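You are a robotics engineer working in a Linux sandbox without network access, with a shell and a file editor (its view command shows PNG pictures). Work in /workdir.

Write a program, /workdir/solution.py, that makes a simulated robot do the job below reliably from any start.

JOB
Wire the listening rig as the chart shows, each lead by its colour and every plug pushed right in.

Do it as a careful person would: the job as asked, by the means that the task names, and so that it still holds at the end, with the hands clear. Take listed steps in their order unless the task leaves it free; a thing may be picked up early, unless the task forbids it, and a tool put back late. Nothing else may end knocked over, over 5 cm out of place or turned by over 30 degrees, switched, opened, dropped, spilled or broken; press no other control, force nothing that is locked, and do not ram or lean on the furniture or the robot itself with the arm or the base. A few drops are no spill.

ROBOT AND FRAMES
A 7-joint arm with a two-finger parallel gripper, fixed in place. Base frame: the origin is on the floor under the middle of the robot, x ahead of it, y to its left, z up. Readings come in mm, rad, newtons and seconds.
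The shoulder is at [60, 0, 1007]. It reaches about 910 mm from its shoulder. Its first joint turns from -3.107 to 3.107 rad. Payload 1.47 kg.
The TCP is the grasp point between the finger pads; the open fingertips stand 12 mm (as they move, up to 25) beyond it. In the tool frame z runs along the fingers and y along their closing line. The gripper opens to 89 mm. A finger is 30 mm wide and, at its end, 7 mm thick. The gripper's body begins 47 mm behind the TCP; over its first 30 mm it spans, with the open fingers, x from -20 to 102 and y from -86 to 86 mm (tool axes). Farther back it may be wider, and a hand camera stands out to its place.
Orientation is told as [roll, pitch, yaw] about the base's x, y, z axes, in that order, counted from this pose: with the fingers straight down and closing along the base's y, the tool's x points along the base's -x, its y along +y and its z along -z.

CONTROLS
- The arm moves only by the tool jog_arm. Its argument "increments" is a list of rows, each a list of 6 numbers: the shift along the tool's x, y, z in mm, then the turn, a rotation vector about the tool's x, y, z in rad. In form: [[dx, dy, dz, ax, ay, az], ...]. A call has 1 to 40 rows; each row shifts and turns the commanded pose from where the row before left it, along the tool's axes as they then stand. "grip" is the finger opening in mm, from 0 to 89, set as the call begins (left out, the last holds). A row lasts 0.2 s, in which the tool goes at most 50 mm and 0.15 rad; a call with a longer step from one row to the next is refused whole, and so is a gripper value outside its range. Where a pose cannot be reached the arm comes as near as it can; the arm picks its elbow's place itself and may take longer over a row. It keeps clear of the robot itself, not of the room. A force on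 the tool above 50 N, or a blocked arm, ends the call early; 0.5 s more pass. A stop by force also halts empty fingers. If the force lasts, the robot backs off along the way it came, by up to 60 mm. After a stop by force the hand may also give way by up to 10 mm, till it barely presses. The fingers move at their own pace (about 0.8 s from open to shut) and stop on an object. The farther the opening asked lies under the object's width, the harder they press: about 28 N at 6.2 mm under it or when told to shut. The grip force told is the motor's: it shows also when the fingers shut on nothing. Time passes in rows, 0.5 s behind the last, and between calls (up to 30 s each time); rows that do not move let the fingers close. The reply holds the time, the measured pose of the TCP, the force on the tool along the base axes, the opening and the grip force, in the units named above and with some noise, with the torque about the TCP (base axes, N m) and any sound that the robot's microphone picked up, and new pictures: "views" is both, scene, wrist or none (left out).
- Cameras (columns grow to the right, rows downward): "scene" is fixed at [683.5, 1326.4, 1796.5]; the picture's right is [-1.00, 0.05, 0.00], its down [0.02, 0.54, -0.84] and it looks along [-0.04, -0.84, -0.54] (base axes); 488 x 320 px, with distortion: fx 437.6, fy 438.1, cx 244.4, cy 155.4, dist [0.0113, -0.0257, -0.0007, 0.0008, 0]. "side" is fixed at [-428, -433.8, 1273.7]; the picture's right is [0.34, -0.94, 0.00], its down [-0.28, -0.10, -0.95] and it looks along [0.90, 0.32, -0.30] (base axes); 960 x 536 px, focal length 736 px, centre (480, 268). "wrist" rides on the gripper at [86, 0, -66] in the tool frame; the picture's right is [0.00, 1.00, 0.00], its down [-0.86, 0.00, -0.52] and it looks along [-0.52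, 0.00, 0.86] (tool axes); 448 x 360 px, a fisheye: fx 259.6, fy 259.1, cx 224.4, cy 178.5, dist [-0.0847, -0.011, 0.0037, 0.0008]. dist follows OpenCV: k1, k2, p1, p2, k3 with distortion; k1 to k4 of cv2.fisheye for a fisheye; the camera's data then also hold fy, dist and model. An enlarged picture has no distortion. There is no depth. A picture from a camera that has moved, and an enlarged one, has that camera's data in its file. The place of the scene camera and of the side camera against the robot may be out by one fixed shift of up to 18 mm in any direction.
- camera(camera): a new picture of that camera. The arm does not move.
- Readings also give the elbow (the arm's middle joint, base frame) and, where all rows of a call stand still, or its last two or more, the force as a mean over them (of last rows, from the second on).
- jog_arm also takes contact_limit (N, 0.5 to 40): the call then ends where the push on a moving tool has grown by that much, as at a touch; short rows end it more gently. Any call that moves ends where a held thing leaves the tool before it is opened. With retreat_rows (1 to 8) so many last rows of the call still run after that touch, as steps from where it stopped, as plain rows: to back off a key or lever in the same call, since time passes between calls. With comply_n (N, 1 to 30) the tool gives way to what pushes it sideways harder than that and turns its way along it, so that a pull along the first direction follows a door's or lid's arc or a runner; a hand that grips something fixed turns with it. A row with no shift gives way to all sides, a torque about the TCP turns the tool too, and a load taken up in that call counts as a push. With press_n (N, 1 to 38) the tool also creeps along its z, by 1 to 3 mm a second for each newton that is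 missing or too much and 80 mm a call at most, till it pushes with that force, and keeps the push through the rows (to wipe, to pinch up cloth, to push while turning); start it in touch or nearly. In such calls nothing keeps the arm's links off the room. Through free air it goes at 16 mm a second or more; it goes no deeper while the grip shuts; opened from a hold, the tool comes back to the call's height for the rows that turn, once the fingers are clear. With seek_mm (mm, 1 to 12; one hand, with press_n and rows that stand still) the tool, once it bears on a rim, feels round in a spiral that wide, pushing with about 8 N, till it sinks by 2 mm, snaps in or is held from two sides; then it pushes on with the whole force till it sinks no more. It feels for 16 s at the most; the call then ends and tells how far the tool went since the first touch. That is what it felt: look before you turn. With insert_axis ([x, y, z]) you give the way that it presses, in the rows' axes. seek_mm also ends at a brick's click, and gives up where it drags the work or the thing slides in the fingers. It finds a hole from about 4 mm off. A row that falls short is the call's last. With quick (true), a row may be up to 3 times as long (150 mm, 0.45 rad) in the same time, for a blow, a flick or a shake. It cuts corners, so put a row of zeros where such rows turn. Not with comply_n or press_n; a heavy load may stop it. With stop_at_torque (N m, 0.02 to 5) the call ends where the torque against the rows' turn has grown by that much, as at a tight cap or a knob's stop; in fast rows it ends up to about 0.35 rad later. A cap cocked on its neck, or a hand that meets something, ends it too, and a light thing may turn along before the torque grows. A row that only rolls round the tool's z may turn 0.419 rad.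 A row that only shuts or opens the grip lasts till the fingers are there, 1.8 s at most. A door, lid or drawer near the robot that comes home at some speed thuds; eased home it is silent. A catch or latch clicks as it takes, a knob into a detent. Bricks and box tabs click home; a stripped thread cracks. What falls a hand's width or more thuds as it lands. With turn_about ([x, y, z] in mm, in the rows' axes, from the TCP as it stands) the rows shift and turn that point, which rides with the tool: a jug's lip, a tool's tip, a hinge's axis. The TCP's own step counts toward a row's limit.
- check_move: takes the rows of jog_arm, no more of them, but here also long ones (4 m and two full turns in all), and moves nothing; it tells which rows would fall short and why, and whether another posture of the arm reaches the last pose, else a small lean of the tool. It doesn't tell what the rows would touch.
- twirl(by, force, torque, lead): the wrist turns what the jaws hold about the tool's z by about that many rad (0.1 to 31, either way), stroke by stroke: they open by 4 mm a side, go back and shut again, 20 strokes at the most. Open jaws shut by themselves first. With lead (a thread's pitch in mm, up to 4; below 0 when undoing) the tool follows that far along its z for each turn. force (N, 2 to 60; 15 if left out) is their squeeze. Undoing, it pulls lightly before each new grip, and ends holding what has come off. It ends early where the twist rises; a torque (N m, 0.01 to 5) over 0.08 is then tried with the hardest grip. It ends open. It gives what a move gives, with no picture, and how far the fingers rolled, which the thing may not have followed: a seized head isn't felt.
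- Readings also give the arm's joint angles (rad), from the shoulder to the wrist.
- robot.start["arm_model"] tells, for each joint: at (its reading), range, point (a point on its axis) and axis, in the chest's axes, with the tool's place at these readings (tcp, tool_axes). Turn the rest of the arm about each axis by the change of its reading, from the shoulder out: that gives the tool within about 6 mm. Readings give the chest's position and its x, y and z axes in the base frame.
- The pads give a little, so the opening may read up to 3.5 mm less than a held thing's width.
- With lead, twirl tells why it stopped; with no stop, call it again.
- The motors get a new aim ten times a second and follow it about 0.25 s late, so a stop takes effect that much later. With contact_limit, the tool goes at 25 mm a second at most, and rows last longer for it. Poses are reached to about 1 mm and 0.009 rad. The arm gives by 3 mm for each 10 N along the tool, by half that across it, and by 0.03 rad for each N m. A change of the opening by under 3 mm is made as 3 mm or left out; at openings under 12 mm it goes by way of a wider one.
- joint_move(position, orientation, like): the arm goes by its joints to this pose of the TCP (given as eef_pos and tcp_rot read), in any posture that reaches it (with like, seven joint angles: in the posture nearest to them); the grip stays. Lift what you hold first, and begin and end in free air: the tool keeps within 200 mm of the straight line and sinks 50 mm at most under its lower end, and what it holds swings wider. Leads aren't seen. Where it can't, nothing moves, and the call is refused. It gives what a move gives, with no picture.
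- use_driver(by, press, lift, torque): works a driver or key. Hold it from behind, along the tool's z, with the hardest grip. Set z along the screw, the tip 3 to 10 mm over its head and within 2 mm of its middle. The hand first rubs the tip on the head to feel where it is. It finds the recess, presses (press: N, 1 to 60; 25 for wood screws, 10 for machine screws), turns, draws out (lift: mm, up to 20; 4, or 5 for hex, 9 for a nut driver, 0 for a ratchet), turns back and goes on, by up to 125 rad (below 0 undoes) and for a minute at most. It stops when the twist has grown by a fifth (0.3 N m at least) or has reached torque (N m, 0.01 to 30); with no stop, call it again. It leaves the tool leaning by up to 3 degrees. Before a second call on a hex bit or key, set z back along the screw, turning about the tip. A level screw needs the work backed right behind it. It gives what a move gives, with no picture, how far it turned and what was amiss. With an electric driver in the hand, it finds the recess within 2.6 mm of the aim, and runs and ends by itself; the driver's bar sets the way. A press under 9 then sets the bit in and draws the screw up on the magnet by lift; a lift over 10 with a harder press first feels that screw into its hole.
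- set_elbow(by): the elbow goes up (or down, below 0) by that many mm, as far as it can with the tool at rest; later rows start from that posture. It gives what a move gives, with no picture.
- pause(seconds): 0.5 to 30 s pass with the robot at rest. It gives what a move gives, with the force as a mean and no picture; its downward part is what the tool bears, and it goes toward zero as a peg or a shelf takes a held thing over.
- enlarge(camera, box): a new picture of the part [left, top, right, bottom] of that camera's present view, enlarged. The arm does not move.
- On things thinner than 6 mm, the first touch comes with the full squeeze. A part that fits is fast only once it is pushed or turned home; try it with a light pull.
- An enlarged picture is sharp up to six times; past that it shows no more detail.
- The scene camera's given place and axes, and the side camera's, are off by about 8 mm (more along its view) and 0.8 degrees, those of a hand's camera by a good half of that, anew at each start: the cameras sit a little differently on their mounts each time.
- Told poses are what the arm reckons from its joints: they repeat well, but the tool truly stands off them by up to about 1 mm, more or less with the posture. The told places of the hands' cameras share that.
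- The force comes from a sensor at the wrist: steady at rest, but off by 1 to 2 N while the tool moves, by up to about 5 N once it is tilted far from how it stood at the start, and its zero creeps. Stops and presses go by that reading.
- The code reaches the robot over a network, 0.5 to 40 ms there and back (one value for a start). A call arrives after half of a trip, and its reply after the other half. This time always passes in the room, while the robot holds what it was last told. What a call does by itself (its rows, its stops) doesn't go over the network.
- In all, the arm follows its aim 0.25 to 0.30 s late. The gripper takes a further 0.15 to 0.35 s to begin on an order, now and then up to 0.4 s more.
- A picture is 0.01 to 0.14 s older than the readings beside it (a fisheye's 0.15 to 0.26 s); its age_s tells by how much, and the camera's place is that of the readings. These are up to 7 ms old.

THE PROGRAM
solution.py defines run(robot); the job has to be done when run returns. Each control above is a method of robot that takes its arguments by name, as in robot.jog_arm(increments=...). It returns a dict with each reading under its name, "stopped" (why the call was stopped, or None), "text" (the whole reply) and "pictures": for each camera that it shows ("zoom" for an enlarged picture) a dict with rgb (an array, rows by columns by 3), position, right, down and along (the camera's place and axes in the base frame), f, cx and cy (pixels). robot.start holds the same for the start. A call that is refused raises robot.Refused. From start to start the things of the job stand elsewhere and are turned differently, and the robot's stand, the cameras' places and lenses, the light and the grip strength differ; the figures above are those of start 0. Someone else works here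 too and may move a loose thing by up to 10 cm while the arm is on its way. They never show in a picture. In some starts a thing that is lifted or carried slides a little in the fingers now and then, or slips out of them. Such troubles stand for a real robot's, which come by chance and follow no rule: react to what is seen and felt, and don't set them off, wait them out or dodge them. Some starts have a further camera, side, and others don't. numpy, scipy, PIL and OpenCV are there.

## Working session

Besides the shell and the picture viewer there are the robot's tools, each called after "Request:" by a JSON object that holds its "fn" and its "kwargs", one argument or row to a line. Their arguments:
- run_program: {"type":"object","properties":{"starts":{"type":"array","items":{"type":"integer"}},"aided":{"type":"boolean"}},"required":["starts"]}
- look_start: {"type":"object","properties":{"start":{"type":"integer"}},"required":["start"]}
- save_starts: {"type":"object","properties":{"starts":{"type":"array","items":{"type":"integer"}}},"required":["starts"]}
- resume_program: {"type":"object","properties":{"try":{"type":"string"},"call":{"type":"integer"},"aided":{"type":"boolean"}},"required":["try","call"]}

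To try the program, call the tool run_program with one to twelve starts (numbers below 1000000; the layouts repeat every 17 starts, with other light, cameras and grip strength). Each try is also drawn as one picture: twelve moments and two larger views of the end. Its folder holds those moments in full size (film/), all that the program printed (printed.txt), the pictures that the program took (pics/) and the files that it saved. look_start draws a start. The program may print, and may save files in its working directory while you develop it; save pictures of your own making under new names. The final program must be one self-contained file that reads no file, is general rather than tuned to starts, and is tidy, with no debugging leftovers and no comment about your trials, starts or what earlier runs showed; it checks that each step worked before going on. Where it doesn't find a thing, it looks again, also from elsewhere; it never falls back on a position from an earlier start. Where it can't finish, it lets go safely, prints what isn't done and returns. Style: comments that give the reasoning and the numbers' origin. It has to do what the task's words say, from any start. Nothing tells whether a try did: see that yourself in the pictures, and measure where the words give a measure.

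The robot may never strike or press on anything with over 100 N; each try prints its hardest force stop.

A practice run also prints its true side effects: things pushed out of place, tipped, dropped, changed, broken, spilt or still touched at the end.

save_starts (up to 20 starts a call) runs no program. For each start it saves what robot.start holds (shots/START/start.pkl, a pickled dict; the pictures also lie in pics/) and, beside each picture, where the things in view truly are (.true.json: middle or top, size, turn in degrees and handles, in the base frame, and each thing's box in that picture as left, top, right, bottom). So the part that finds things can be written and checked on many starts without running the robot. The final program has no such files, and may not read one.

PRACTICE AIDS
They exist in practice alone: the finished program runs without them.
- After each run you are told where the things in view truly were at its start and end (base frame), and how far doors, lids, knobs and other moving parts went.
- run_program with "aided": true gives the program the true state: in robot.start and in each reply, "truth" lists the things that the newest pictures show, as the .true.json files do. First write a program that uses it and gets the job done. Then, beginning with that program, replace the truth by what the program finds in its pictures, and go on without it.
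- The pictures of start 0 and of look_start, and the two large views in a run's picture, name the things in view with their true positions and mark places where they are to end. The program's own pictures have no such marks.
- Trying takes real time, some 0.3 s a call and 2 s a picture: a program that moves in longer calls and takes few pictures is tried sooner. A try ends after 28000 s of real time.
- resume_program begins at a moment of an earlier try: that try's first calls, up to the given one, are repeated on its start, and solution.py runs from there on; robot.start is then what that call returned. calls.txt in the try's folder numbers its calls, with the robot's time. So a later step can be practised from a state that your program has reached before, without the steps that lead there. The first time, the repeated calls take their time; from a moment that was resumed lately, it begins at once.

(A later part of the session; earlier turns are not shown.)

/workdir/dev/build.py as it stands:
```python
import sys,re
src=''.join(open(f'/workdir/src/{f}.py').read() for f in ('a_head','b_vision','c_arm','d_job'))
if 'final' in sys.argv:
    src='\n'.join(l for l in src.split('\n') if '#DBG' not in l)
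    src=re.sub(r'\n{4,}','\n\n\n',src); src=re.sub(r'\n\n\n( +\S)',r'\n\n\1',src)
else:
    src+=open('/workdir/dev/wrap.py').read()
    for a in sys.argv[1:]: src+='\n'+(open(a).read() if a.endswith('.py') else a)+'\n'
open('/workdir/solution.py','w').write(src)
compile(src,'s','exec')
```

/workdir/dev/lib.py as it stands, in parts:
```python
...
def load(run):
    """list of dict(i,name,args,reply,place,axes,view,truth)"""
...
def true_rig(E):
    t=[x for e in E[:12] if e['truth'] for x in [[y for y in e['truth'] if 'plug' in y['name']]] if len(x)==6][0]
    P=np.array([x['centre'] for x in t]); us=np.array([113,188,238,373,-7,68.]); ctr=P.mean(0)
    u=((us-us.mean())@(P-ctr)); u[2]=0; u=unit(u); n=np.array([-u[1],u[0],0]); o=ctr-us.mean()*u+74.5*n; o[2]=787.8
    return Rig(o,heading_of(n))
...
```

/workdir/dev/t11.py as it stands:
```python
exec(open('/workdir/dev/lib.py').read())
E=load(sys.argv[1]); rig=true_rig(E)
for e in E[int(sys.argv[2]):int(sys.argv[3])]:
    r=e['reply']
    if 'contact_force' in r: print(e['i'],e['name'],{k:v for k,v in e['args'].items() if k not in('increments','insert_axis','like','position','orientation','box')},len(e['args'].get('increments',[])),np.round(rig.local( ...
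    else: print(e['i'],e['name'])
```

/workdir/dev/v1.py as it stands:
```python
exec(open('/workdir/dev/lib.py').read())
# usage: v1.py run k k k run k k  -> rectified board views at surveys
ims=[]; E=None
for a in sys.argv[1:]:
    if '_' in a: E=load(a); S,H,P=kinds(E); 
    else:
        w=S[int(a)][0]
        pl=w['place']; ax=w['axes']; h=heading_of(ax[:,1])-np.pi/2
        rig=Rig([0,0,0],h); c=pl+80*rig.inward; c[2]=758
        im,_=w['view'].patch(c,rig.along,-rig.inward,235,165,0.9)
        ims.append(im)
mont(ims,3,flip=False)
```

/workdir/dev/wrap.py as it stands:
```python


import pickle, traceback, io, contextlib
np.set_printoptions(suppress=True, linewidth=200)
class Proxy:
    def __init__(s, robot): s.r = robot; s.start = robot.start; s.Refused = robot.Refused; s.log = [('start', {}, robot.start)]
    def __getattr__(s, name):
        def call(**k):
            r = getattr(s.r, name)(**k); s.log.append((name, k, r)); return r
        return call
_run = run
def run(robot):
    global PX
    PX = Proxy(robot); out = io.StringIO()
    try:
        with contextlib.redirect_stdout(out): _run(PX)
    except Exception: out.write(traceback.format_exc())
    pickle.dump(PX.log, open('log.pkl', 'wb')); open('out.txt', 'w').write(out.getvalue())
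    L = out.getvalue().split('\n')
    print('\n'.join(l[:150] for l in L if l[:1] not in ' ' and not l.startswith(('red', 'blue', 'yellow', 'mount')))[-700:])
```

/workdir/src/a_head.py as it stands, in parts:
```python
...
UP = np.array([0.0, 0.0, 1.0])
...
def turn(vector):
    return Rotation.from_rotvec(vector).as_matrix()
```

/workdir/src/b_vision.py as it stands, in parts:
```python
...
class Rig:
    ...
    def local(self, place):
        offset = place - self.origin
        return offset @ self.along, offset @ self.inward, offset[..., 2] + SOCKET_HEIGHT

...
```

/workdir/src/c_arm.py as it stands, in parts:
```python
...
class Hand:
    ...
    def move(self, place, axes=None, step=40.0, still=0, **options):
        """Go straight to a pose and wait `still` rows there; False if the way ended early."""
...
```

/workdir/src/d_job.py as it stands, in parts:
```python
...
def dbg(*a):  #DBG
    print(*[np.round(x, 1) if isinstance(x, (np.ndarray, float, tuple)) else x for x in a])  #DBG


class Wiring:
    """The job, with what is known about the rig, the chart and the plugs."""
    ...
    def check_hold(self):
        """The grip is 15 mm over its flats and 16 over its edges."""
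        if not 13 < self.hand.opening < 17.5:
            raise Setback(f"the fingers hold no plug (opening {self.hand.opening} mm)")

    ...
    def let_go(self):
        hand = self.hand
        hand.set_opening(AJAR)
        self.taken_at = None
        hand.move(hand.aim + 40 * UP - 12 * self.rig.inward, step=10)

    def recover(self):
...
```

```bash
cd /workdir && python3 dev/t11.py 013_start6 232 250; python3 - <<'EOF'
exec(open('/workdir/dev/lib.py').read())
for run,idx in (('013_start6',(230,235,248)),('013_start2',(219,223,236))):
    E=load(run); rig=true_rig(E)
    for i in idx:
        if E[i]['truth']: print(run,i,[(t['name'][:12],np.round(rig.local(np.array(t['centre']))).tolist(),t.get('yaw')) for t in E[i]['truth'] if 'plug' not in t['name'] and 'lead' not in t['name']])
EOF
```

```text
232 enlarge
233 jog_arm {'grip': 26.0} 7 [235.1 -93.3  85.1] [ 0.3 -0.3  0.5] 25.5 0.1  []
234 enlarge
235 jog_arm {} 2 [234.  -96.6  76.4] [ 0.3 -0.1  0.5] 25.5 0.0  []
236 jog_arm {'contact_limit': 4} 8 [233.8 -96.8  37.1] [ 0.3 -0.1  0.5] 25.5 0.0  []
237 jog_arm {'contact_limit': 3} 11 [233.7 -96.8  28.4] [ 0.4 -0.1  0.9] 25.5 0.5 stopped in row 11: the force on the tool changed by as much as was ask []
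238 jog_arm {} 1 [234.  -97.1  29.7] [ 0.4 -0.1  0.3] 25.5 0.0  []
239 jog_arm {'grip': 0} 5 [234.  -97.1  29.7] [0.4 0.  0.4] 14.7 27.9  []
240 jog_arm {'contact_limit': 8} 3 [ 233.5 -116.8   36.1] [ 0.4  0.8 -0.1] 14.7 27.8  []
241 jog_arm {'contact_limit': 8} 5 [ 236.6 -115.2   72.4] [ 1.5  3.9 -3. ] 14.7 27.8 stopped in row 5: the force on the tool changed by as much as was aske []
242 jog_arm {'contact_limit': 8} 2 [ 240.4 -112.9   79.6] [ 1.3  4.8 -4.6] 14.7 27.8 stopped in row 2: the force on the tool changed by as much as was aske []
243 jog_arm {'contact_limit': 8} 2 [232.1 -97.4  81.2] [-0.1 -0.8 -0.1] 14.7 28.4  []
244 jog_arm {'contact_limit': 3} 10 [232.2 -96.6  31.7] [ 0.5 -0.4  0.5] 14.7 28.7  []
245 jog_arm {'grip': 26.0} 5 [232.3 -96.9  31.5] [ 0.4 -0.1  0.4] 25.5 0.2  []
246 jog_arm {} 5 [ 233.3 -109.3   71.4] [ 0.4 -0.1  0.3] 25.5 0.1  []
247 jog_arm {'grip': 89.0} 7 [ 174.8 -190.4  252.1] [ 0.1 -0.1  0.5] 88.9 0.0  []
248 camera
249 enlarge
013_start6 230 [('listening ri', [183.0, -72.0, 63.0], -135.0), ('wiring chart', [172.0, 219.0, 179.0], -136.0)]
013_start6 235 [('listening ri', [183.0, -72.0, 63.0], -135.0), ('wiring chart', [172.0, 219.0, 179.0], -136.0), ('duster', [-141.0, 104.0, 5.0], None)]
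013_start6 248 [('listening ri', [183.0, -72.0, 63.0], -135.0), ('wiring chart', [172.0, 219.0, 179.0], -136.0)]
013_start2 219 [('listening ri', [183.0, -72.0, 63.0], -180.0), ('wiring chart', [179.0, 244.0, 179.0], 180.0)]
013_start2 223 [('listening ri', [183.0, -72.0, 63.0], -180.0), ('wiring chart', [179.0, 244.0, 179.0], 180.0), ('duster', [-139.0, 121.0, 5.0], None)]
013_start2 236 [('listening ri', [150.0, -121.0, 63.0], 168.0), ('wiring chart', [179.0, 244.0, 179.0], 180.0)]
```

```bash
cd /workdir && python3 dev/t11.py 013_start6 250 270;  python3 - <<'EOF'
exec(open('/workdir/dev/lib.py').read())
E=load('013_start6'); rig=true_rig(E)
for e in E[248:270]:
    if e['truth']: print(e['i'],[(t['name'][:12],np.round(rig.local(np.array(t['centre']))).tolist(),t.get('yaw')) for t in e['truth'] if 'rig' in t['name']])
EOF
```

```text
250 enlarge
251 jog_arm {'grip': 26.0} 7 [232.7 -93.3  84.3] [ 0.4 -0.4  0.4] 26.4 0.2  []
252 enlarge
253 jog_arm {} 2 [230.9 -97.2  75.3] [ 0.4 -0.1  0.5] 26.4 0.0  []
254 jog_arm {'contact_limit': 4} 8 [231.1 -97.1  36.1] [ 0.3 -0.1  0.5] 26.4 0.0  []
255 jog_arm {'contact_limit': 3} 11 [230.1 -96.9  28.6] [ 0.4 -0.2  0.5] 26.4 0.0 stopped in row 11: the force on the tool changed by as much as was ask []
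256 jog_arm {} 1 [231.8 -97.2  29.4] [ 0.2 -0.1  0.2] 26.4 0.0  []
257 jog_arm {'grip': 0} 5 [231.8 -97.   29.8] [0.4 0.  0.3] 14.7 28.1  []
258 jog_arm {'contact_limit': 8} 3 [ 231.2 -116.8   36. ] [0.4 0.1 0. ] 14.7 28.0  []
259 jog_arm {'contact_limit': 8} 5 [ 233.4 -115.8   75.4] [ 0.8  4.6 -3.5] 14.7 27.9 stopped in row 5: the force on the tool changed by as much as was aske []
260 jog_arm {'contact_limit': 8} 1 [ 236.6 -113.8   80.4] [ 0.1  4.9 -4.3] 14.7 28.1 stopped in row 1: the force on the tool changed by as much as was aske []
261 jog_arm {'contact_limit': 8} 2 [229.  -98.2  81.6] [ 0.4 -0.4  0.1] 14.7 27.9  []
262 jog_arm {'contact_limit': 3} 11 [228.7 -98.2  31.8] [ 0.4 -0.4  0.4] 14.7 28.0  []
263 jog_arm {'grip': 26.0} 5 [228.8 -98.2  31.9] [0.4 0.  0.5] 25.5 0.0  []
264 jog_arm {} 5 [ 229.2 -110.5   71.7] [ 0.3 -0.4  0.2] 25.5 0.1  []
265 jog_arm {'grip': 89.0} 7 [ 175.7 -190.1  251.6] [0.1 0.  0.1] 88.9 0.0  []
266 camera
267 enlarge
268 enlarge
269 jog_arm {'grip': 26.0} 6 [ 151.9 -179.1   82.9] [ 0.1 -0.1  0.5] 26.0 0.1  []
248 [('listening ri', [183.0, -72.0, 63.0], -135.0)]
249 [('listening ri', [183.0, -72.0, 63.0], -135.0)]
250 [('listening ri', [183.0, -72.0, 63.0], -135.0)]
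251 [('listening ri', [183.0, -72.0, 63.0], -135.0)]
252 [('listening ri', [183.0, -72.0, 63.0], -135.0)]
253 [('listening ri', [183.0, -72.0, 63.0], -135.0)]
254 [('listening ri', [183.0, -72.0, 63.0], -135.0)]
255 [('listening ri', [183.0, -72.0, 63.0], -135.0)]
256 [('listening ri', [183.0, -72.0, 63.0], -135.0)]
257 [('listening ri', [183.0, -72.0, 63.0], -135.0)]
258 [('listening ri', [183.0, -72.0, 63.0], -135.0)]
259 [('listening ri', [183.0, -72.0, 63.0], -135.0)]
260 [('listening ri', [183.0, -72.0, 63.0], -135.0)]
261 [('listening ri', [183.0, -72.0, 63.0], -135.0)]
262 [('listening ri', [183.0, -72.0, 63.0], -135.0)]
263 [('listening ri', [183.0, -72.0, 63.0], -135.0)]
264 [('listening ri', [183.0, -72.0, 63.0], -135.0)]
265 [('listening ri', [153.0, -158.0, 63.0], -144.0)]
266 [('listening ri', [153.0, -158.0, 63.0], -144.0)]
267 [('listening ri', [153.0, -158.0, 63.0], -144.0)]
268 [('listening ri', [153.0, -158.0, 63.0], -144.0)]
269 [('listening ri', [153.0, -158.0, 63.0], -144.0)]
```

```bash
cd /workdir && grep -v survey runs/013_start7/out.txt | cut -c1-200 | head -24; python3 dev/t11.py 013_start7 54 78; grep -h "held" runs/013_start*/out.txt | awk '{print}' | sort | uniq | cut -c1-60 | paste - - | head -30
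```

```text
mount True [-2.1 -2.3  1.7] {'red': (1, 2), 'blue': (3, 6), 'yellow': (4, 5)}
yellow 5
 close y[ 68.1 -75.5  6.6]0.1,-0.6 0.00 1.0
  touch 0.3 [0.  0.  0.4]
  held [1.3 0.4 0.3] 0.2 0.1 1.0 14.8
  nut 1 [-0.5  0.1  0.3] shift [ 0.6 38.9 -0.5]
  push -3:0 -1:0 1:0 4:0 7:0 8:0 11:4 12:5 15:4 17:5 18:8 19:11 19:12 20:14 20:15 22:13 24:12 25:13 27:14 29:11! 30:12 drift [1.  0.4] 18.1
yellow 4
 close y[ 87.6 -126.2  10.3]73.4,-3.6 0.00 0.9
  touch 6.1 [-1.4  0.   2.2]
  held [-0.2  0.1 -1.9] 0.0 -0.2 0.8 13.7
  nut 1 [-0.1  0.1  0.4] shift [ 1.1 39.8  3.8]
Setback with the yellow lead: the fingers hold no plug (opening 12.1 mm)
yellow again 4
 close y[199.6 -19.8 34.3]0.8,0.2 0.00 1.0
  push 15:4 15:7 15:11 16:11 17:13 17:14 18:16 21:16 22:14 24:14 25:14 25:16 28:14! 28:15 drift [0.4 0.7] 15.7
red 2
 close r[188. -74.2  8. ]11.6,-0.3 0.00 0.9
  touch 0.2 [-0.4  0.   0.4]
  stop [ 166.6 -106.3   79.8] [-0.9 -3.2 -2.2] stopped in row 6: the force on the tool changed by as much as was asked; the commanded pose now lies
Setback with the red lead: the plug's way is blocked
red 2
 close r[184.5 -74.9  8. ]13.5,-0.3 0.00 0.8
  touch 0.6 [-0.4 -0.2  0.5]
54 enlarge
55 jog_arm {'grip': 26.0} 12 [ 104.4 -128.1   82.1] [ 0.3  0.3 -0.1] 25.6 0.0  []
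56 enlarge
57 jog_arm {} 2 [ 110.9 -132.5   74. ] [0.4 0.1 0. ] 25.6 0.1  []
58 jog_arm {'contact_limit': 4} 8 [ 110.2 -132.5   36.3] [ 0.5 -1.2  2.1] 25.2 0.0  []
59 jog_arm {'contact_limit': 3} 11 [ 111.  -131.3   34.6] [ 1.  -1.   2.2] 25.6 0.1 stopped in row 7: the force on the tool changed by as much as was aske []
60 jog_arm {} 1 [ 110.6 -132.8   35.1] [ 0.8 -0.7  1.7] 25.2 0.1  []
61 jog_arm {'grip': 0} 5 [ 110.3 -131.5   35.1] [0.4 0.4 0.1] 14.8 28.1  []
62 jog_arm {'contact_limit': 8} 3 [ 130.  -138.    41.1] [ 0.1  0.1 -0.3] 14.8 27.8  []
63 jog_arm {'contact_limit': 8} 5 [ 130.3 -137.9   83.5] [ 0.3 -0.  -0.2] 13.7 27.7  []
64 jog_arm {'contact_limit': 8} 11 [200.  -96.8  83.7] [0.4 0.3 0. ] 13.7 27.9  []
65 jog_arm {'contact_limit': 8} 4 [200.1 -97.1  55.2] [ 0.6 -0.  -0.3] 13.7 27.6  []
66 enlarge
67 jog_arm {'contact_limit': 8} 6 [200.7 -62.9  56.8] [ 0.4 -0.6  0.2] 13.7 28.2  []
68 jog_arm {} 3 [200.2 -60.1  56.8] [0.3 0.1 0. ] 13.7 27.7  []
69 jog_arm {} 3 [200.6 -58.   56.7] [ 0.1 -0.1  0.1] 13.1 27.9  []
70 jog_arm {} 3 [199.8 -55.5  56.9] [ 0.7 -1.2  0.5] 13.1 27.4  []
71 jog_arm {} 3 [199.8 -55.4  56.9] [ 0.9 -4.3  1.4] 13.1 27.9  []
72 jog_arm {} 3 [199.7 -55.3  56.9] [ 2.9 -8.8  2.2] 13.1 28.1  []
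73 jog_arm {'press_n': 6, 'seek_mm': 5} 3 [203.1 -46.8  64.2] [-0.5  1.2  0. ] 12.1 27.6 stopped in row 3: it sank and bears again, or is held from two sides;  []
74 jog_arm {} 3 [202.8 -46.7  63.7] [ 0.9 -2.6  0.2] 12.1 27.2  []
75 jog_arm {'contact_limit': 8} 3 [202.4 -45.   78.8] [0.4 0.3 0.1] 0.0 20.2 stopped in row 3: the held thing left the tool; the commanded pose is  []
76 jog_arm {'contact_limit': 8} 13 [ 110.8 -133.6   79.1] [0.6 0.2 0.3] 0.0 20.1  []
77 jog_arm {'contact_limit': 3} 9 [ 111.7 -133.4   35.2] [0.4 0.2 0.1] 0.0 20.4  []
  held [ 0.6  0.5 -0.2] 0.6 0.6 1.0 15.2	  held [ 0.6  0.8 -2.4] 0.8 -1.2 0.8 13.2
  held [ 0.9  0.6 -0.5] 0.3 -1.7 0.9 15.5	  held [ 1.  -0.1  0.1] 0.4 0.0 1.0 14.9
  held [ 1.1  0.6 -0.6] 0.2 0.1 1.0 14.8	  held [ 1.1 -0.1 -0.5] 0.1 0.6 1.0 14.8
  held [ 1.7 -0.3  0.6] 0.2 0.4 1.0 14.8	  held [ 2.1 -0.1  1.5] 0.2 0.7 1.0 14.8
  held [-0.2  0.1 -1.9] 0.0 -0.2 0.8 13.7	  held [-0.2  0.5  0.2] 0.3 1.2 1.0 14.8
  held [-0.2 -0.2  0.1] -0.4 1.0 1.0 15.2	  held [-0.3  0.3 -0. ] 0.1 0.6 1.0 15.1
  held [-0.5  0.1 -2.7] 0.4 -2.0 0.8 14.8	  held [-0.6  0.7 -0.6] -0.4 1.4 1.0 15.1
  held [-0.9 -0.2 -1.1] -0.8 -2.5 1.0 15.1	  held [-1.5  0.  -2.4] -0.1 -0.4 0.9 15.1
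  held [0.1 0.7 0.4] -0.3 0.6 0.9 14.8	  held [0.4 0.1 0.6] -0.2 0.7 1.0 15.2
  held [0.4 0.5 0.2] 0.2 1.5 1.0 14.8	  held [0.4 0.5 0.5] 0.4 0.6 1.0 14.8
  held [0.5 0.1 0.2] 0.6 0.9 1.0 15.2	  held [0.7 0.2 0.8] -0.5 0.3 1.0 15.2
  held [0.9 0.9 0.3] 0.3 0.2 1.0 15.1	  held [1.1 0.7 0.6] -0.2 0.1 0.9 14.8
  held [1.2 0.2 0.1] 0.2 -0.0 0.9 14.8	  held [1.2 0.7 0.6] -0.2 0.4 1.0 14.8
  held [1.3 0.1 0.3] 0.1 0.5 1.0 14.8	  held [1.3 0.4 0.3] 0.2 0.1 1.0 14.8
  held [1.4 0.4 0.4] 0.2 0.4 1.0 14.8	  held [1.5 0.2 0.1] 0.4 -0.1 0.9 14.9
  held [1.5 0.2 0.6] -0.1 1.1 1.0 14.7	  held [1.5 0.4 0.2] 0.1 0.3 1.0 14.8
  held [1.5 0.5 0.8] 0.1 0.3 1.0 14.8	  held [1.5 0.7 0.4] -0.2 0.4 1.0 14.8
  held [1.6 0.4 0.5] 0.2 0.1 1.0 14.8	  held [1.6 0.5 0.1] 0.0 0.6 1.0 14.7
  held [1.6 0.6 0.7] 0.2 0.7 1.0 14.8	
```

```bash
cd /workdir && python3 - <<'EOF'
p='src/d_job.py'; s=open(p).read()
s=s.replace('''        hand.move(hand.aim + 40 * UP - 12 * self.rig.inward, step=10)
''','''        # Straight up and by feel: a cord caught on a finger would drag the rig along.
        hand.move(hand.aim + 30 * UP - 9 * self.rig.inward, step=10, contact_limit=8)
        if not hand.move(hand.aim + (self.rig.board + 125 - hand.aim[2]) * UP, step=10, contact_limit=8):
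            dbg('  RISE STOP', np.array(self.rig.local(hand.place)), hand.force)  #DBG
''')
open(p,'w').write(s)
EOF
python3 dev/build.py 'FLIP=True'
```

```text
(no output)
```

Request:
{"fn": "run_program", "kwargs": {
  "starts": [1,2,5,6,7,9,10,11,12,13,14,15],
  "aided": true
}}

```text
start 1: the program ran to its end; ended at 350 s after 257 calls; force stops 0; side effects: none; picture: runs/014_start1/film.png
truly, at the start (base frame, mm): red lead middle [575.0, 17.0, 757.0]; red plug middle [669.0, -24.0, 761.0], turned -136.0 degrees; red plug middle [615.0, -77.0, 761.0], turned -136.0 degrees; blue lead middle [453.0, -79.0, 757.0]; blue plug middle [579.0, -112.0, 761.0], turned -136.0 degrees; blue plug middle [483.0, -206.0, 761.0], turned -136.0 degrees; yellow lead middle [661.0, 101.0, 757.0]; yellow plug middle [754.0, 59.0, 761.0], turned -136.0 degrees; yellow plug middle [701.0, 7.0, 761.0], turned -136.0 degrees; listening rig middle [620.0, -75.0, 817.0], turned -136.0 degrees
truly, at the end (base frame, mm): red lead middle [676.0, 18.0, 780.0]; red plug middle [763.0, -31.0, 788.0], turned -136.0 degrees; red plug middle [721.0, -71.0, 788.0], turned -135.0 degrees; blue lead middle [547.0, -97.0, 774.0]; blue plug middle [688.0, -103.0, 788.0], turned -136.0 degrees; blue plug middle [549.0, -239.0, 788.0], turned -136.0 degrees; yellow lead middle [571.0, -126.0, 774.0]; yellow plug middle [610.0, -179.0, 788.0], turned -136.0 degrees; yellow plug middle [655.0, -136.0, 788.0], turned -135.0 degrees; listening rig middle [620.0, -75.0, 817.0], turned -136.0 degrees; wiring chart middle [820.0, -327.0, 933.0], turned -133.0 degrees
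Home: {1, 2, 3, 4, 5, 6}

start 2: the program ran to its end; ended at 356 s after 266 calls; force stops 0; side effects: none; picture: runs/014_start2/film.png
truly, at the start (base frame, mm): red lead middle [490.0, -181.0, 757.0]; red plug middle [527.0, -276.0, 761.0], turned -180.0 degrees; red plug middle [452.0, -276.0, 761.0], turned -180.0 degrees; blue lead middle [335.0, -164.0, 757.0]; blue plug middle [402.0, -276.0, 761.0], turned -180.0 degrees; blue plug middle [267.0, -276.0, 761.0], turned -180.0 degrees; yellow lead middle [610.0, -181.0, 757.0]; yellow plug middle [647.0, -276.0, 761.0], turned -180.0 degrees; yellow plug middle [572.0, -276.0, 761.0], turned -180.0 degrees
truly, at the end (base frame, mm): red lead middle [562.0, -251.0, 780.0]; red plug middle [591.0, -346.0, 788.0], turned 180.0 degrees; red plug middle [532.0, -346.0, 788.0], turned -180.0 degrees; blue lead middle [390.0, -243.0, 774.0]; blue plug middle [487.0, -346.0, 788.0], turned 180.0 degrees; blue plug middle [293.0, -345.0, 788.0], turned 180.0 degrees; yellow lead middle [386.0, -282.0, 774.0]; yellow plug middle [378.0, -346.0, 788.0], turned 180.0 degrees; yellow plug middle [440.0, -346.0, 788.0], turned -179.0 degrees; listening rig middle [457.0, -279.0, 817.0], turned -180.0 degrees; wiring chart middle [461.0, -594.0, 933.0], turned 180.0 degrees
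Home: {1, 2, 3, 4, 5, 6}

start 5: the program ran to its end; ended at 360 s after 273 calls; force stops 0; side effects: none; picture: runs/014_start5/film.png
truly, at the start (base frame, mm): red lead middle [525.0, 127.0, 757.0]; red plug middle [618.0, 84.0, 761.0], turned -136.0 degrees; red plug middle [563.0, 33.0, 761.0], turned -136.0 degrees; blue lead middle [401.0, 33.0, 757.0]; blue plug middle [527.0, -2.0, 761.0], turned -136.0 degrees; blue plug middle [429.0, -95.0, 761.0], turned -136.0 degrees; yellow lead middle [612.0, 210.0, 757.0]; yellow plug middle [705.0, 167.0, 761.0], turned -136.0 degrees; yellow plug middle [650.0, 115.0, 761.0], turned -136.0 degrees; listening rig middle [569.0, 34.0, 817.0], turned -136.0 degrees; wiring chart middle [785.0, -211.0, 933.0], turned -135.0 degrees
truly, at the end (base frame, mm): red lead middle [626.0, 126.0, 780.0]; red plug middle [712.0, 77.0, 788.0], turned -137.0 degrees; red plug middle [670.0, 37.0, 788.0], turned -136.0 degrees; blue lead middle [495.0, 13.0, 773.0]; blue plug middle [636.0, 5.0, 788.0], turned -137.0 degrees; blue plug middle [496.0, -128.0, 788.0], turned -137.0 degrees; yellow lead middle [520.0, -18.0, 774.0]; yellow plug middle [557.0, -70.0, 788.0], turned -137.0 degrees; yellow plug middle [603.0, -27.0, 788.0], turned -136.0 degrees; listening rig middle [569.0, 34.0, 817.0], turned -136.0 degrees
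Home: {1, 2, 3, 4, 5, 6}

start 6: the program ran to its end; ended at 355 s after 265 calls; force stops 0; side effects: none; picture: runs/014_start6/film.png
truly, at the start (base frame, mm): red lead middle [484.0, 64.0, 757.0]; red plug middle [578.0, 23.0, 761.0], turned -135.0 degrees; red plug middle [525.0, -30.0, 761.0], turned -135.0 degrees; blue lead middle [362.0, -34.0, 757.0]; blue plug middle [489.0, -65.0, 761.0], turned -135.0 degrees; blue plug middle [394.0, -161.0, 761.0], turned -135.0 degrees; yellow lead middle [569.0, 149.0, 757.0]; yellow plug middle [663.0, 108.0, 761.0], turned -135.0 degrees; yellow plug middle [610.0, 55.0, 761.0], turned -135.0 degrees; listening rig middle [530.0, -28.0, 817.0], turned -135.0 degrees; wiring chart middle [744.0, -226.0, 933.0], turned -136.0 degrees
truly, at the end (base frame, mm): red lead middle [586.0, 65.0, 780.0]; red plug middle [673.0, 17.0, 788.0], turned -135.0 degrees; red plug middle [632.0, -23.0, 788.0], turned -135.0 degrees; blue lead middle [458.0, -51.0, 774.0]; blue plug middle [599.0, -56.0, 788.0], turned -135.0 degrees; blue plug middle [461.0, -192.0, 788.0], turned -135.0 degrees; yellow lead middle [482.0, -80.0, 774.0]; yellow plug middle [522.0, -133.0, 788.0], turned -135.0 degrees; yellow plug middle [566.0, -88.0, 788.0], turned -135.0 degrees; listening rig middle [531.0, -28.0, 817.0], turned -135.0 degrees; wiring chart middle [744.0, -226.0, 933.0], turned -136.0 degrees
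Home: {1, 2, 3, 4, 5, 6}

start 7: the program ran to its end; ended at 370 s after 274 calls; force stops 0; side effects: none; picture: runs/014_start7/film.png
truly, at the start (base frame, mm): red lead middle [556.0, 16.0, 757.0]; red plug middle [651.0, -21.0, 761.0], turned -133.0 degrees; red plug middle [600.0, -76.0, 761.0], turned -133.0 degrees; blue lead middle [438.0, -85.0, 757.0]; blue plug middle [565.0, -112.0, 761.0], turned -133.0 degrees; blue plug middle [473.0, -211.0, 761.0], turned -133.0 degrees; yellow lead middle [638.0, 104.0, 757.0]; yellow plug middle [733.0, 66.0, 761.0], turned -133.0 degrees; yellow plug middle [682.0, 12.0, 761.0], turned -133.0 degrees; listening rig middle [605.0, -74.0, 817.0], turned -133.0 degrees; wiring chart middle [817.0, -287.0, 933.0], turned -133.0 degrees
truly, at the end (base frame, mm): red lead middle [656.0, 21.0, 780.0]; red plug middle [745.0, -23.0, 788.0], turned -133.0 degrees; red plug middle [705.0, -66.0, 788.0], turned -133.0 degrees; blue lead middle [532.0, -99.0, 774.0]; blue plug middle [674.0, -99.0, 788.0], turned -133.0 degrees; blue plug middle [541.0, -241.0, 788.0], turned -133.0 degrees; yellow lead middle [559.0, -128.0, 774.0]; yellow plug middle [600.0, -179.0, 788.0], turned -133.0 degrees; yellow plug middle [643.0, -133.0, 788.0], turned -133.0 degrees; listening rig middle [605.0, -74.0, 817.0], turned -133.0 degrees; wiring chart middle [817.0, -287.0, 933.0], turned -133.0 degrees
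Home: {1, 2, 3, 4, 5, 6}

start 9: the program ran to its end; ended at 370 s after 272 calls; force stops 0; side effects: none; picture: runs/014_start9/film.png
truly, at the start (base frame, mm): red lead middle [569.0, 169.0, 757.0]; red plug middle [665.0, 133.0, 761.0], turned -132.0 degrees; red plug middle [614.0, 78.0, 761.0], turned -132.0 degrees; blue lead middle [452.0, 66.0, 757.0]; blue plug middle [580.0, 41.0, 761.0], turned -132.0 degrees; blue plug middle [489.0, -59.0, 761.0], turned -132.0 degrees; yellow lead middle [650.0, 258.0, 757.0]; yellow plug middle [746.0, 222.0, 761.0], turned -132.0 degrees; yellow plug middle [695.0, 166.0, 761.0], turned -132.0 degrees; listening rig middle [619.0, 80.0, 817.0], turned -132.0 degrees; wiring chart middle [815.0, -169.0, 933.0], turned -132.0 degrees
truly, at the end (base frame, mm): red lead middle [670.0, 175.0, 780.0]; red plug middle [759.0, 132.0, 788.0], turned -133.0 degrees; red plug middle [720.0, 89.0, 788.0], turned -132.0 degrees; blue lead middle [547.0, 53.0, 774.0]; blue plug middle [689.0, 55.0, 788.0], turned -132.0 degrees; blue plug middle [558.0, -88.0, 788.0], turned -133.0 degrees; yellow lead middle [574.0, 25.0, 774.0]; yellow plug middle [616.0, -25.0, 788.0], turned -133.0 degrees; yellow plug middle [658.0, 21.0, 788.0], turned -132.0 degrees; listening rig middle [620.0, 79.0, 817.0], turned -132.0 degrees; wiring chart middle [815.0, -169.0, 933.0], turned -132.0 degrees
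Home: {1, 2, 3, 4, 5, 6}

start 10: the program ran to its end; ended at 362 s after 262 calls; force stops 0; side effects: none; picture: runs/014_start10/film.png
truly, at the start (base frame, mm): red lead middle [538.0, 58.0, 757.0]; red plug middle [633.0, 19.0, 761.0], turned -134.0 degrees; red plug middle [581.0, -35.0, 761.0], turned -134.0 degrees; blue lead middle [418.0, -42.0, 757.0]; blue plug middle [546.0, -71.0, 761.0], turned -134.0 degrees; blue plug middle [452.0, -168.0, 761.0], turned -134.0 degrees; yellow lead middle [622.0, 144.0, 757.0]; yellow plug middle [716.0, 105.0, 761.0], turned -134.0 degrees; yellow plug middle [664.0, 51.0, 761.0], turned -134.0 degrees; listening rig middle [586.0, -33.0, 817.0], turned -134.0 degrees; wiring chart middle [793.0, -298.0, 933.0], turned -135.0 degrees
truly, at the end (base frame, mm): red lead middle [638.0, 61.0, 780.0]; red plug middle [727.0, 16.0, 788.0], turned -134.0 degrees; red plug middle [686.0, -26.0, 788.0], turned -134.0 degrees; blue lead middle [513.0, -58.0, 774.0]; blue plug middle [655.0, -59.0, 788.0], turned -134.0 degrees; blue plug middle [520.0, -199.0, 788.0], turned -134.0 degrees; yellow lead middle [539.0, -86.0, 774.0]; yellow plug middle [579.0, -138.0, 788.0], turned -134.0 degrees; yellow plug middle [623.0, -93.0, 788.0], turned -134.0 degrees; listening rig middle [586.0, -33.0, 817.0], turned -134.0 degrees
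Home: {1, 2, 3, 4, 5, 6}

start 11: the program ran to its end; ended at 370 s after 275 calls; force stops 0; side effects: none; picture: runs/014_start11/film.png
truly, at the start (base frame, mm): red lead middle [515.0, 47.0, 757.0]; red plug middle [610.0, 10.0, 761.0], turned -133.0 degrees; red plug middle [559.0, -45.0, 761.0], turned -133.0 degrees; blue lead middle [397.0, -56.0, 757.0]; blue plug middle [525.0, -82.0, 761.0], turned -133.0 degrees; blue plug middle [434.0, -181.0, 761.0], turned -133.0 degrees; yellow lead middle [596.0, 135.0, 757.0]; yellow plug middle [691.0, 98.0, 761.0], turned -133.0 degrees; yellow plug middle [640.0, 43.0, 761.0], turned -133.0 degrees; listening rig middle [564.0, -43.0, 817.0], turned -133.0 degrees
truly, at the end (base frame, mm): red lead middle [616.0, 52.0, 780.0]; red plug middle [705.0, 8.0, 788.0], turned -133.0 degrees; red plug middle [666.0, -34.0, 788.0], turned -133.0 degrees; blue lead middle [493.0, -69.0, 774.0]; blue plug middle [635.0, -68.0, 788.0], turned -133.0 degrees; blue plug middle [503.0, -210.0, 788.0], turned -133.0 degrees; yellow lead middle [520.0, -98.0, 774.0]; yellow plug middle [561.0, -148.0, 788.0], turned -133.0 degrees; yellow plug middle [603.0, -102.0, 788.0], turned -132.0 degrees; listening rig middle [566.0, -43.0, 817.0], turned -133.0 degrees; wiring chart middle [779.0, -263.0, 933.0], turned -138.0 degrees
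Home: {1, 2, 3, 4, 5, 6}

start 12: the program ran to its end; ended at 364 s after 264 calls; force stops 0; side effects: none; picture: runs/014_start12/film.png
truly, at the start (base frame, mm): red lead middle [534.0, 182.0, 757.0]; red plug middle [625.0, 138.0, 761.0], turned -137.0 degrees; red plug middle [570.0, 87.0, 761.0], turned -137.0 degrees; blue lead middle [408.0, 90.0, 757.0]; blue plug middle [534.0, 53.0, 761.0], turned -137.0 degrees; blue plug middle [434.0, -38.0, 761.0], turned -137.0 degrees; yellow lead middle [622.0, 264.0, 757.0]; yellow plug middle [714.0, 219.0, 761.0], turned -137.0 degrees; yellow plug middle [658.0, 168.0, 761.0], turned -137.0 degrees; listening rig middle [576.0, 89.0, 817.0], turned -137.0 degrees; wiring chart middle [765.0, -137.0, 933.0], turned -135.0 degrees
truly, at the end (base frame, mm): red lead middle [634.0, 180.0, 780.0]; red plug middle [719.0, 129.0, 788.0], turned -137.0 degrees; red plug middle [676.0, 90.0, 788.0], turned -137.0 degrees; blue lead middle [502.0, 69.0, 774.0]; blue plug middle [643.0, 59.0, 788.0], turned -138.0 degrees; blue plug middle [500.0, -72.0, 788.0], turned -138.0 degrees; yellow lead middle [526.0, 37.0, 774.0]; yellow plug middle [563.0, -15.0, 788.0], turned -138.0 degrees; yellow plug middle [609.0, 27.0, 788.0], turned -137.0 degrees; listening rig middle [576.0, 89.0, 817.0], turned -137.0 degrees; wiring chart middle [765.0, -137.0, 933.0], turned -135.0 degrees
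Home: {1, 2, 3, 4, 5, 6}

start 13: the program ran to its end; ended at 362 s after 270 calls; force stops 0; side effects: none; picture: runs/014_start13/film.png
truly, at the start (base frame, mm): red lead middle [542.0, 65.0, 757.0]; red plug middle [636.0, 25.0, 761.0], turned -135.0 degrees; red plug middle [583.0, -28.0, 761.0], turned -135.0 degrees; blue lead middle [421.0, -33.0, 757.0]; blue plug middle [548.0, -64.0, 761.0], turned -135.0 degrees; blue plug middle [453.0, -160.0, 761.0], turned -135.0 degrees; yellow lead middle [626.0, 150.0, 757.0]; yellow plug middle [720.0, 110.0, 761.0], turned -135.0 degrees; yellow plug middle [667.0, 57.0, 761.0], turned -135.0 degrees
truly, at the end (base frame, mm): red lead middle [642.0, 67.0, 780.0]; red plug middle [730.0, 20.0, 788.0], turned -135.0 degrees; red plug middle [689.0, -21.0, 788.0], turned -135.0 degrees; blue lead middle [515.0, -50.0, 774.0]; blue plug middle [657.0, -54.0, 788.0], turned -135.0 degrees; blue plug middle [520.0, -191.0, 788.0], turned -135.0 degrees; yellow lead middle [541.0, -80.0, 774.0]; yellow plug middle [580.0, -131.0, 788.0], turned -135.0 degrees; yellow plug middle [624.0, -86.0, 788.0], turned -134.0 degrees; listening rig middle [589.0, -27.0, 817.0], turned -135.0 degrees; wiring chart middle [823.0, -253.0, 933.0], turned -136.0 degrees
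Home: {1, 2, 3, 4, 5, 6}

start 14: the program ran to its end; ended at 364 s after 273 calls; force stops 0; side effects: none; picture: runs/014_start14/film.png
truly, at the start (base frame, mm): red lead middle [526.0, 117.0, 757.0]; red plug middle [622.0, 82.0, 761.0], turned -132.0 degrees; red plug middle [572.0, 26.0, 761.0], turned -132.0 degrees; blue lead middle [410.0, 12.0, 757.0]; blue plug middle [539.0, -11.0, 761.0], turned -132.0 degrees; blue plug middle [449.0, -112.0, 761.0], turned -132.0 degrees; yellow lead middle [605.0, 207.0, 757.0]; yellow plug middle [701.0, 172.0, 761.0], turned -132.0 degrees; yellow plug middle [651.0, 116.0, 761.0], turned -132.0 degrees; listening rig middle [577.0, 28.0, 817.0], turned -132.0 degrees
truly, at the end (base frame, mm): red lead middle [626.0, 125.0, 780.0]; red plug middle [716.0, 83.0, 788.0], turned -132.0 degrees; red plug middle [677.0, 40.0, 788.0], turned -131.0 degrees; blue lead middle [505.0, 1.0, 774.0]; blue plug middle [647.0, 5.0, 788.0], turned -131.0 degrees; blue plug middle [518.0, -140.0, 788.0], turned -132.0 degrees; yellow lead middle [533.0, -28.0, 774.0]; yellow plug middle [575.0, -76.0, 788.0], turned -132.0 degrees; yellow plug middle [616.0, -29.0, 788.0], turned -131.0 degrees; listening rig middle [577.0, 28.0, 817.0], turned -132.0 degrees
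Home: {1, 2, 3, 4, 5, 6}

start 15: the program ran to its end; ended at 365 s after 273 calls; force stops 0; side effects: none; picture: runs/014_start15/film.png
truly, at the start (base frame, mm): red lead middle [548.0, 134.0, 757.0]; red plug middle [644.0, 100.0, 761.0], turned -131.0 degrees; red plug middle [594.0, 43.0, 761.0], turned -131.0 degrees; blue lead middle [433.0, 29.0, 757.0]; blue plug middle [561.0, 6.0, 761.0], turned -131.0 degrees; blue plug middle [472.0, -95.0, 761.0], turned -131.0 degrees; yellow lead middle [627.0, 224.0, 757.0]; yellow plug middle [723.0, 190.0, 761.0], turned -131.0 degrees; yellow plug middle [674.0, 133.0, 761.0], turned -131.0 degrees
truly, at the end (base frame, mm): red lead middle [648.0, 142.0, 780.0]; red plug middle [738.0, 101.0, 788.0], turned -131.0 degrees; red plug middle [700.0, 57.0, 788.0], turned -131.0 degrees; blue lead middle [528.0, 18.0, 774.0]; blue plug middle [669.0, 22.0, 788.0], turned -131.0 degrees; blue plug middle [541.0, -123.0, 788.0], turned -132.0 degrees; yellow lead middle [555.0, -10.0, 774.0]; yellow plug middle [597.0, -59.0, 788.0], turned -132.0 degrees; yellow plug middle [639.0, -12.0, 788.0], turned -131.0 degrees; listening rig middle [600.0, 45.0, 817.0], turned -131.0 degrees; wiring chart middle [822.0, -179.0, 933.0], turned -134.0 degrees
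Home: {1, 2, 3, 4, 5, 6}
```

```bash
cd /workdir && python3 - <<'EOF'
import re,glob,numpy as np
for f in sorted(glob.glob('runs/014_start*/out.txt')):
    t=open(f).read()
    held=re.findall(r'held \[(.*?)\] (\S+) (\S+) (\S+) (\S+)',t)
    H=np.array([[*map(float,h[0].split()),*map(float,h[1:])] for h in held])
    touch=[float(x) for x in re.findall(r'touch (\S+)',t)]
    pm=[max(float(x.split(':')[1].rstrip('!')) for x in l.split('drift')[0].split() if ':' in x) for l in t.split('\n') if 'push' in l]
    print(f.split('/')[1],'fw',H[:,0].min(),H[:,0].max(),'up',H[:,2].min(),H[:,2].max(),'rise',H[:,4].min(),H[:,4].max(),'sh',H[:,5].min(),'touch',touch,'push',pm,t.count('seek'),t.count('STOP'),t.count('nut 0'))
EOF
cut -c1-250 runs/014_start7/out.txt | grep -v push
```

```text
014_start1 fw 0.0 1.4 up -0.8 1.5 rise 0.2 1.8 sh 0.9 touch [-0.3, -2.5, -1.0, -2.9, -2.8, -3.2] push [12.0, 12.0, 11.0, 11.0, 14.0, 13.0] 1 0 0
014_start10 fw -0.2 1.7 up -0.3 1.1 rise -0.8 1.3 sh 1.0 touch [-0.6, 0.0, 0.2, 0.6, -0.5, -0.2] push [10.0, 15.0, 14.0, 11.0, 13.0, 15.0] 0 0 0
014_start11 fw 0.3 1.5 up 0.1 0.9 rise -1.6 0.7 sh 1.0 touch [0.7, 0.6, 0.7, 0.6, 0.4, 0.2] push [12.0, 13.0, 18.0, 14.0, 15.0, 16.0] 0 0 0
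014_start12 fw 0.1 1.4 up 0.3 1.6 rise -0.0 1.1 sh 1.0 touch [-0.9, -0.9, -1.0, -1.1, -1.3, -1.0] push [9.0, 12.0, 9.0, 13.0, 11.0, 10.0] 0 0 0
014_start13 fw 0.2 1.4 up 0.2 1.4 rise -0.7 1.4 sh 1.0 touch [-0.4, -0.5, -0.2, -0.6, -0.8, -0.7] push [17.0, 17.0, 16.0, 11.0, 11.0, 11.0] 0 0 0
014_start14 fw 0.2 1.3 up -0.1 1.5 rise 0.0 0.4 sh 0.8 touch [0.5, -0.1, 0.2, -0.9, 0.4, -1.0] push [14.0, 15.0, 10.0, 14.0, 16.0, 18.0] 0 0 0
014_start15 fw 0.1 1.3 up 0.0 1.1 rise -1.1 0.8 sh 1.0 touch [-0.2, -0.4, -0.6, 0.2, -0.2, -0.6] push [18.0, 12.0, 10.0, 12.0, 15.0, 14.0] 0 0 0
014_start2 fw 0.5 1.5 up 0.1 1.2 rise -1.0 0.4 sh 0.9 touch [-0.0, 0.5, 0.1, 0.5, -0.4, -0.0] push [11.0, 18.0, 16.0, 12.0, 14.0, 12.0] 0 0 0
014_start5 fw -0.4 1.5 up -0.3 0.7 rise -0.9 0.3 sh 0.9 touch [2.8, 3.8, 1.3, 2.3, 0.6, 0.6] push [10.0, 16.0, 14.0, 11.0, 13.0, 15.0] 0 0 0
014_start6 fw -0.1 0.9 up -0.9 0.9 rise -0.7 2.3 sh 1.0 touch [-1.3, -1.9, -0.8, -0.0, -1.3, -0.9] push [15.0, 10.0, 16.0, 13.0, 13.0, 13.0] 0 0 0
014_start7 fw -0.1 1.4 up 0.2 0.8 rise -1.3 3.2 sh 0.9 touch [0.9, -0.7, -0.1, 0.5, -0.7, -1.2] push [14.0, 16.0, 11.0, 18.0, 13.0, 12.0] 0 0 0
014_start9 fw -0.5 1.5 up -0.3 1.5 rise -0.0 1.1 sh 0.9 touch [-1.3, -1.8, -2.8, -1.9, -2.1, -1.7] push [12.0, 10.0, 16.0, 18.0, 15.0, 13.0] 0 0 0
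 survey [780.1  14.7 788.3] -42.2 7 set() {} r[188.1 -73.  7.4]-2.8,0.0 1.58 y[ -7.2 -73.4  7.4]2.2,0.0 1.56 y[ 67.8 -72.8  7.4]-2.8,0.0 1.53 r[111.8 -73.5  7.4]2.2,0.0 1.51 b[373.6 -73.5  7.4]-2.8,0.0 1.45 b[237.6 -74.  7.4]-2.8,0.0 1.40
mount True [-2.1 -2.3  1.6] {'red': (1, 2), 'blue': (3, 6), 'yellow': (4, 5)}
 survey [782.1   9.7 786.8] -42.8 14 set() {} r[188.4 -73.6  7.4]-2.2,0.0 1.59 y[ -7.5 -72.6  7.4]2.8,0.0 1.53 y[ 68.1 -73.3  7.4]-2.2,0.0 1.52 b[373.1 -74.1  7.4]-2.2,0.0 1.45 r[112.1 -73.6  7.4]2.8,0.0 1.38 b[237.9 -74.  7.4]-2.2,0.0 1.37
yellow 4
 close y[ 67.4 -73.4  8.5]-0.2,-0.4 0.00 1.0
  touch 0.9 [ 0.3 -0.2  0.4]
  held [-0.1  0.1  0.2] 0.2 3.2 1.0 14.8
  nut 1 [-0.4  0.2  0.8] shift [-0.6 40.5 -1.8]
 survey [782.4  10.1 788.1] -43.0 12 {4} {4: (-1.8, 1.0)} r[187.7 -71.4  7.4]-2.0,0.0 1.64 r[111.4 -71.6  7.4]3.0,0.0 1.48 y[ 44. -105.7  7.4]58.0,0.0 1.41 b[373. -72.2  7.4]-2.0,0.0 1.40 b[237.9 -72.4  7.4]-2.0,0.0 1.34 y[196.6 -59.3  7.4]178.0,0.0 
yellow 5
 close y[ 44.8 -107.7  4.5]59.4,-1.1 0.00 1.0
  touch -0.7 [-0.1 -0.1  0.3]
  held [1.  0.2 0.5] -0.1 -1.3 1.0 15.1
  nut 1 [-0.  -0.1 -0.2] shift [-0.1 38.8 -0.4]
 survey [782.6   9.6 787.4] -42.9 11 {4, 5} {5: (1.1, 1.0), 4: (0.9, 1.0)} r[189.1 -72.9  7.4]-2.1,0.0 1.47 r[112. -73.7  7.4]2.9,0.0 1.46 b[373.7 -73.2  7.4]-2.1,0.0 1.40 b[238.6 -73.2  7.4]-2.1,0.0 1.36 y[276.8 -63.1  7.4]-167.1,0.0 0.89
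red 1
 close r[114.3 -73.5  6.9]0.0,-0.1 0.00 1.0
  touch -0.1 [-0.4  0.1  0.2]
  held [0.9 0.3 0.4] 0.3 0.5 1.0 14.8
  nut 1 [-0.1  0.2  0.6] shift [ 0.  40.3 -0.4]
 survey [780.1  11.6 786.9] -42.4 11 {1, 4, 5} {1: (0.5, 0.9), 5: (-0.6, 1.0), 4: (-1.0, 0.9)} r[180.4 -84.8  7.4]-47.6,0.0 1.48 b[372.7 -75.  7.4]-2.6,0.0 1.43 b[237.5 -73.8  7.4]-2.6,0.0 1.33 y[275.2 -63.3  7.4]-167.6,0.0 0.90
red 2
 close r[179.5 -82.1  8.1]-44.3,0.0 0.00 0.9
  touch 0.5 [-0.5 -0.5  0.4]
  held [0.4 0.4 0.4] 0.4 0.5 1.0 15.1
  nut 1 [-0.4  0.5  1.6] shift [ 0.2 41.2  0.5]
 survey [782.8  10.3 788.3] -43.0 10 {1, 2, 4, 5} {2: (-1.5, 0.9), 1: (-1.2, 0.9), 5: (-1.1, 1.0), 4: (-1.3, 0.9)} b[374.4 -73.6  7.4]-2.0,0.0 1.40 b[239.3 -72.5  7.4]-2.0,0.0 1.34 y[276.7 -62.9  7.4]-167.0,0.0 0.93
blue 6
 close b[373.7 -76.  8.1]-0.1,-0.8 0.00 1.0
  touch -0.7 [-0.9  0.   0.8]
  held [1.4 0.6 0.8] 0.3 0.1 0.9 14.8
  nut 1 [ 0.9 -0.2 -0.7] shift [ 1.2 39.1 -1.3]
 survey [782.3  10.9 788.8] -42.8 8 {1, 2, 4, 5, 6} {2: (-0.4, 0.9), 1: (-0.5, 0.9), 5: (0.1, 1.0), 4: (-0.3, 0.9)} b[236.6 -72.6  7.4]-2.2,0.0 1.33 y[276.2 -64.  7.4]-167.2,0.0 0.91
blue 3
 close b[239.4 -72.5  5.7]-3.8,0.6 0.00 1.0
  touch -1.2 [-0.8 -0.4  1. ]
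  held [0.1 0.2 0.5] 0.1 0.6 0.9 14.8
  nut 1 [ 0.6 -0.2 -0.6] shift [ 1.  40.4 -0.8]
 survey [780.9  12.2 788.6] -42.6 9 {1, 2, 3, 4, 5, 6} {2: (0.7, 0.9), 1: (0.7, 0.9), 3: (-5.0, 0.8), 6: (1.4, 0.8), 5: (0.1, 1.0), 4: (-0.3, 1.0)} y[275.7 -62.2  7.4]-167.4,0.0 0.94
Home: {1, 2, 3, 4, 5, 6}
```

```bash
cd /workdir && python3 dev/v1.py 014_start1 4 014_start2 4 014_start5 4 014_start7 4 014_start11 4 014_start7 7 && cat runs/014_start7/printed.txt | head; ls runs/014_start7
```

```text
Home: {1, 2, 3, 4, 5, 6}
calls.txt
film
film.png
log.pkl
out.txt
pics
printed.txt
solution.py
```

View /workdir/v/a.png

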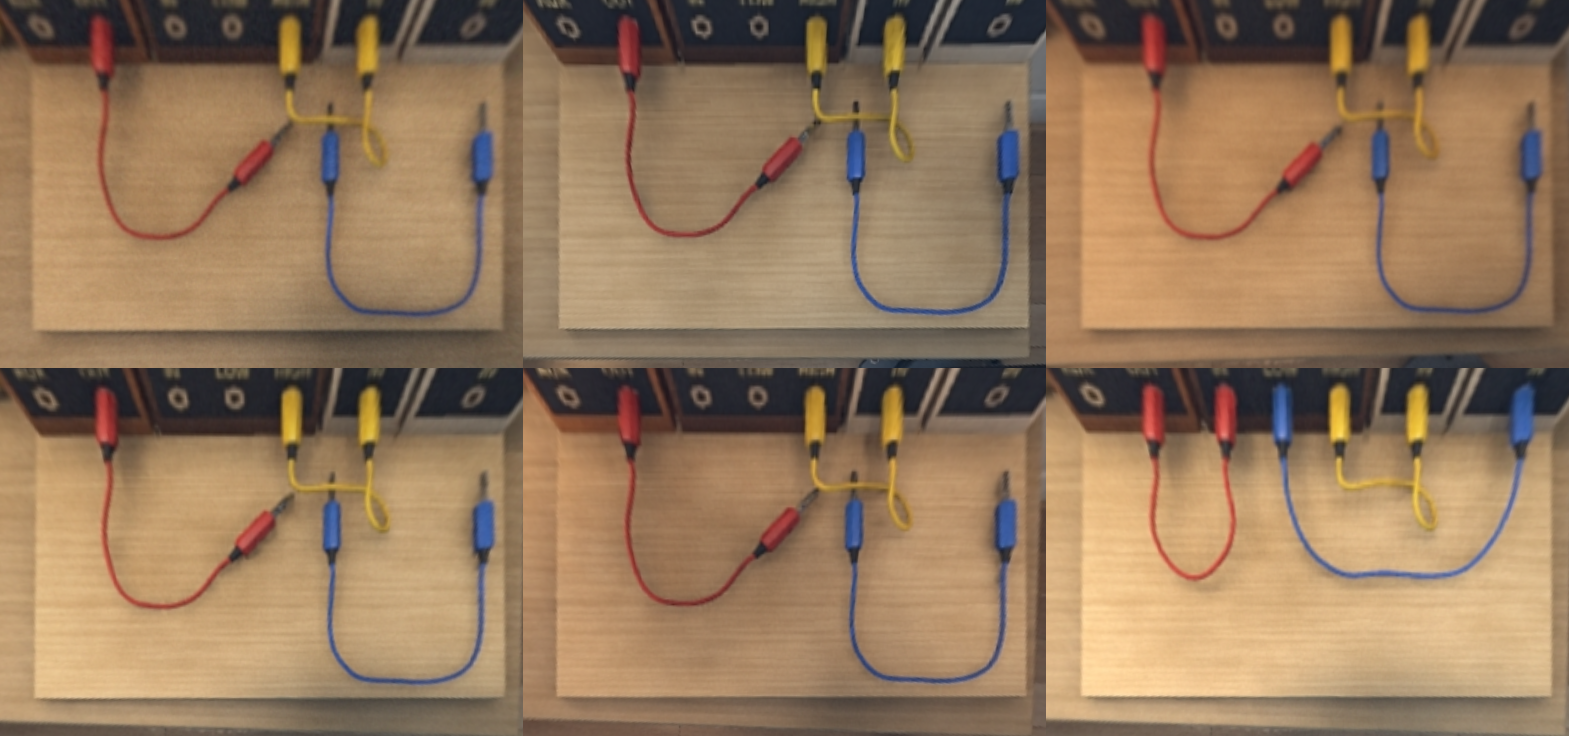

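```bash
cd /workdir && cat > dev/drop.py <<'EOF'
import zlib
_carry=Wiring.carry; _plug_in=Wiring.plug_in
DR={'done':set(),'at':None,'rng':None}
def plug_in(self,plug,socket,*a):
    if DR['rng'] is None: DR['rng']=np.random.default_rng(zlib.crc32(self.hand.first_view.rgb.tobytes())+SALT)
    DR['at']=None
    if socket not in DR['done'] and DR['rng'].random()<PROB:
        DR['at']=[DR['rng'].choice([1,2,2,2,3,4]),DR['rng'].uniform(0.15,1.0)]
    DR['done'].add(socket); DR['k']=0
    return _plug_in(self,plug,socket,*a)
def carry(self,place,axes=None,*a,**k):
    h=self.hand
    if DR['at'] and DR['k']==DR['at'][0]:
        f=DR['at'][1]; DR['at']=None
        ax=h.aim_axes if axes is None else h.aim_axes@turn(f*Rotation.from_matrix(h.aim_axes.T@axes).as_rotvec())
        h.move(h.aim+f*(place-h.aim),ax,step=10,contact_limit=8)
        h.move(h.aim,still=4,grip=22); h.move(h.aim,still=4,grip=0)
        dbg('  DROP',DR['k'],f,np.array(self.rig.local(h.place)),h.opening,len(PX.log))
        self.check_hold()
    DR['k']=DR.get('k',0)+1
    return _carry(self,place,axes,*a,**k)
Wiring.carry=carry; Wiring.plug_in=plug_in
EOF
python3 dev/build.py 'FLIP=True' 'SALT=0;PROB=1' dev/drop.py
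```

```text
(no output)
```

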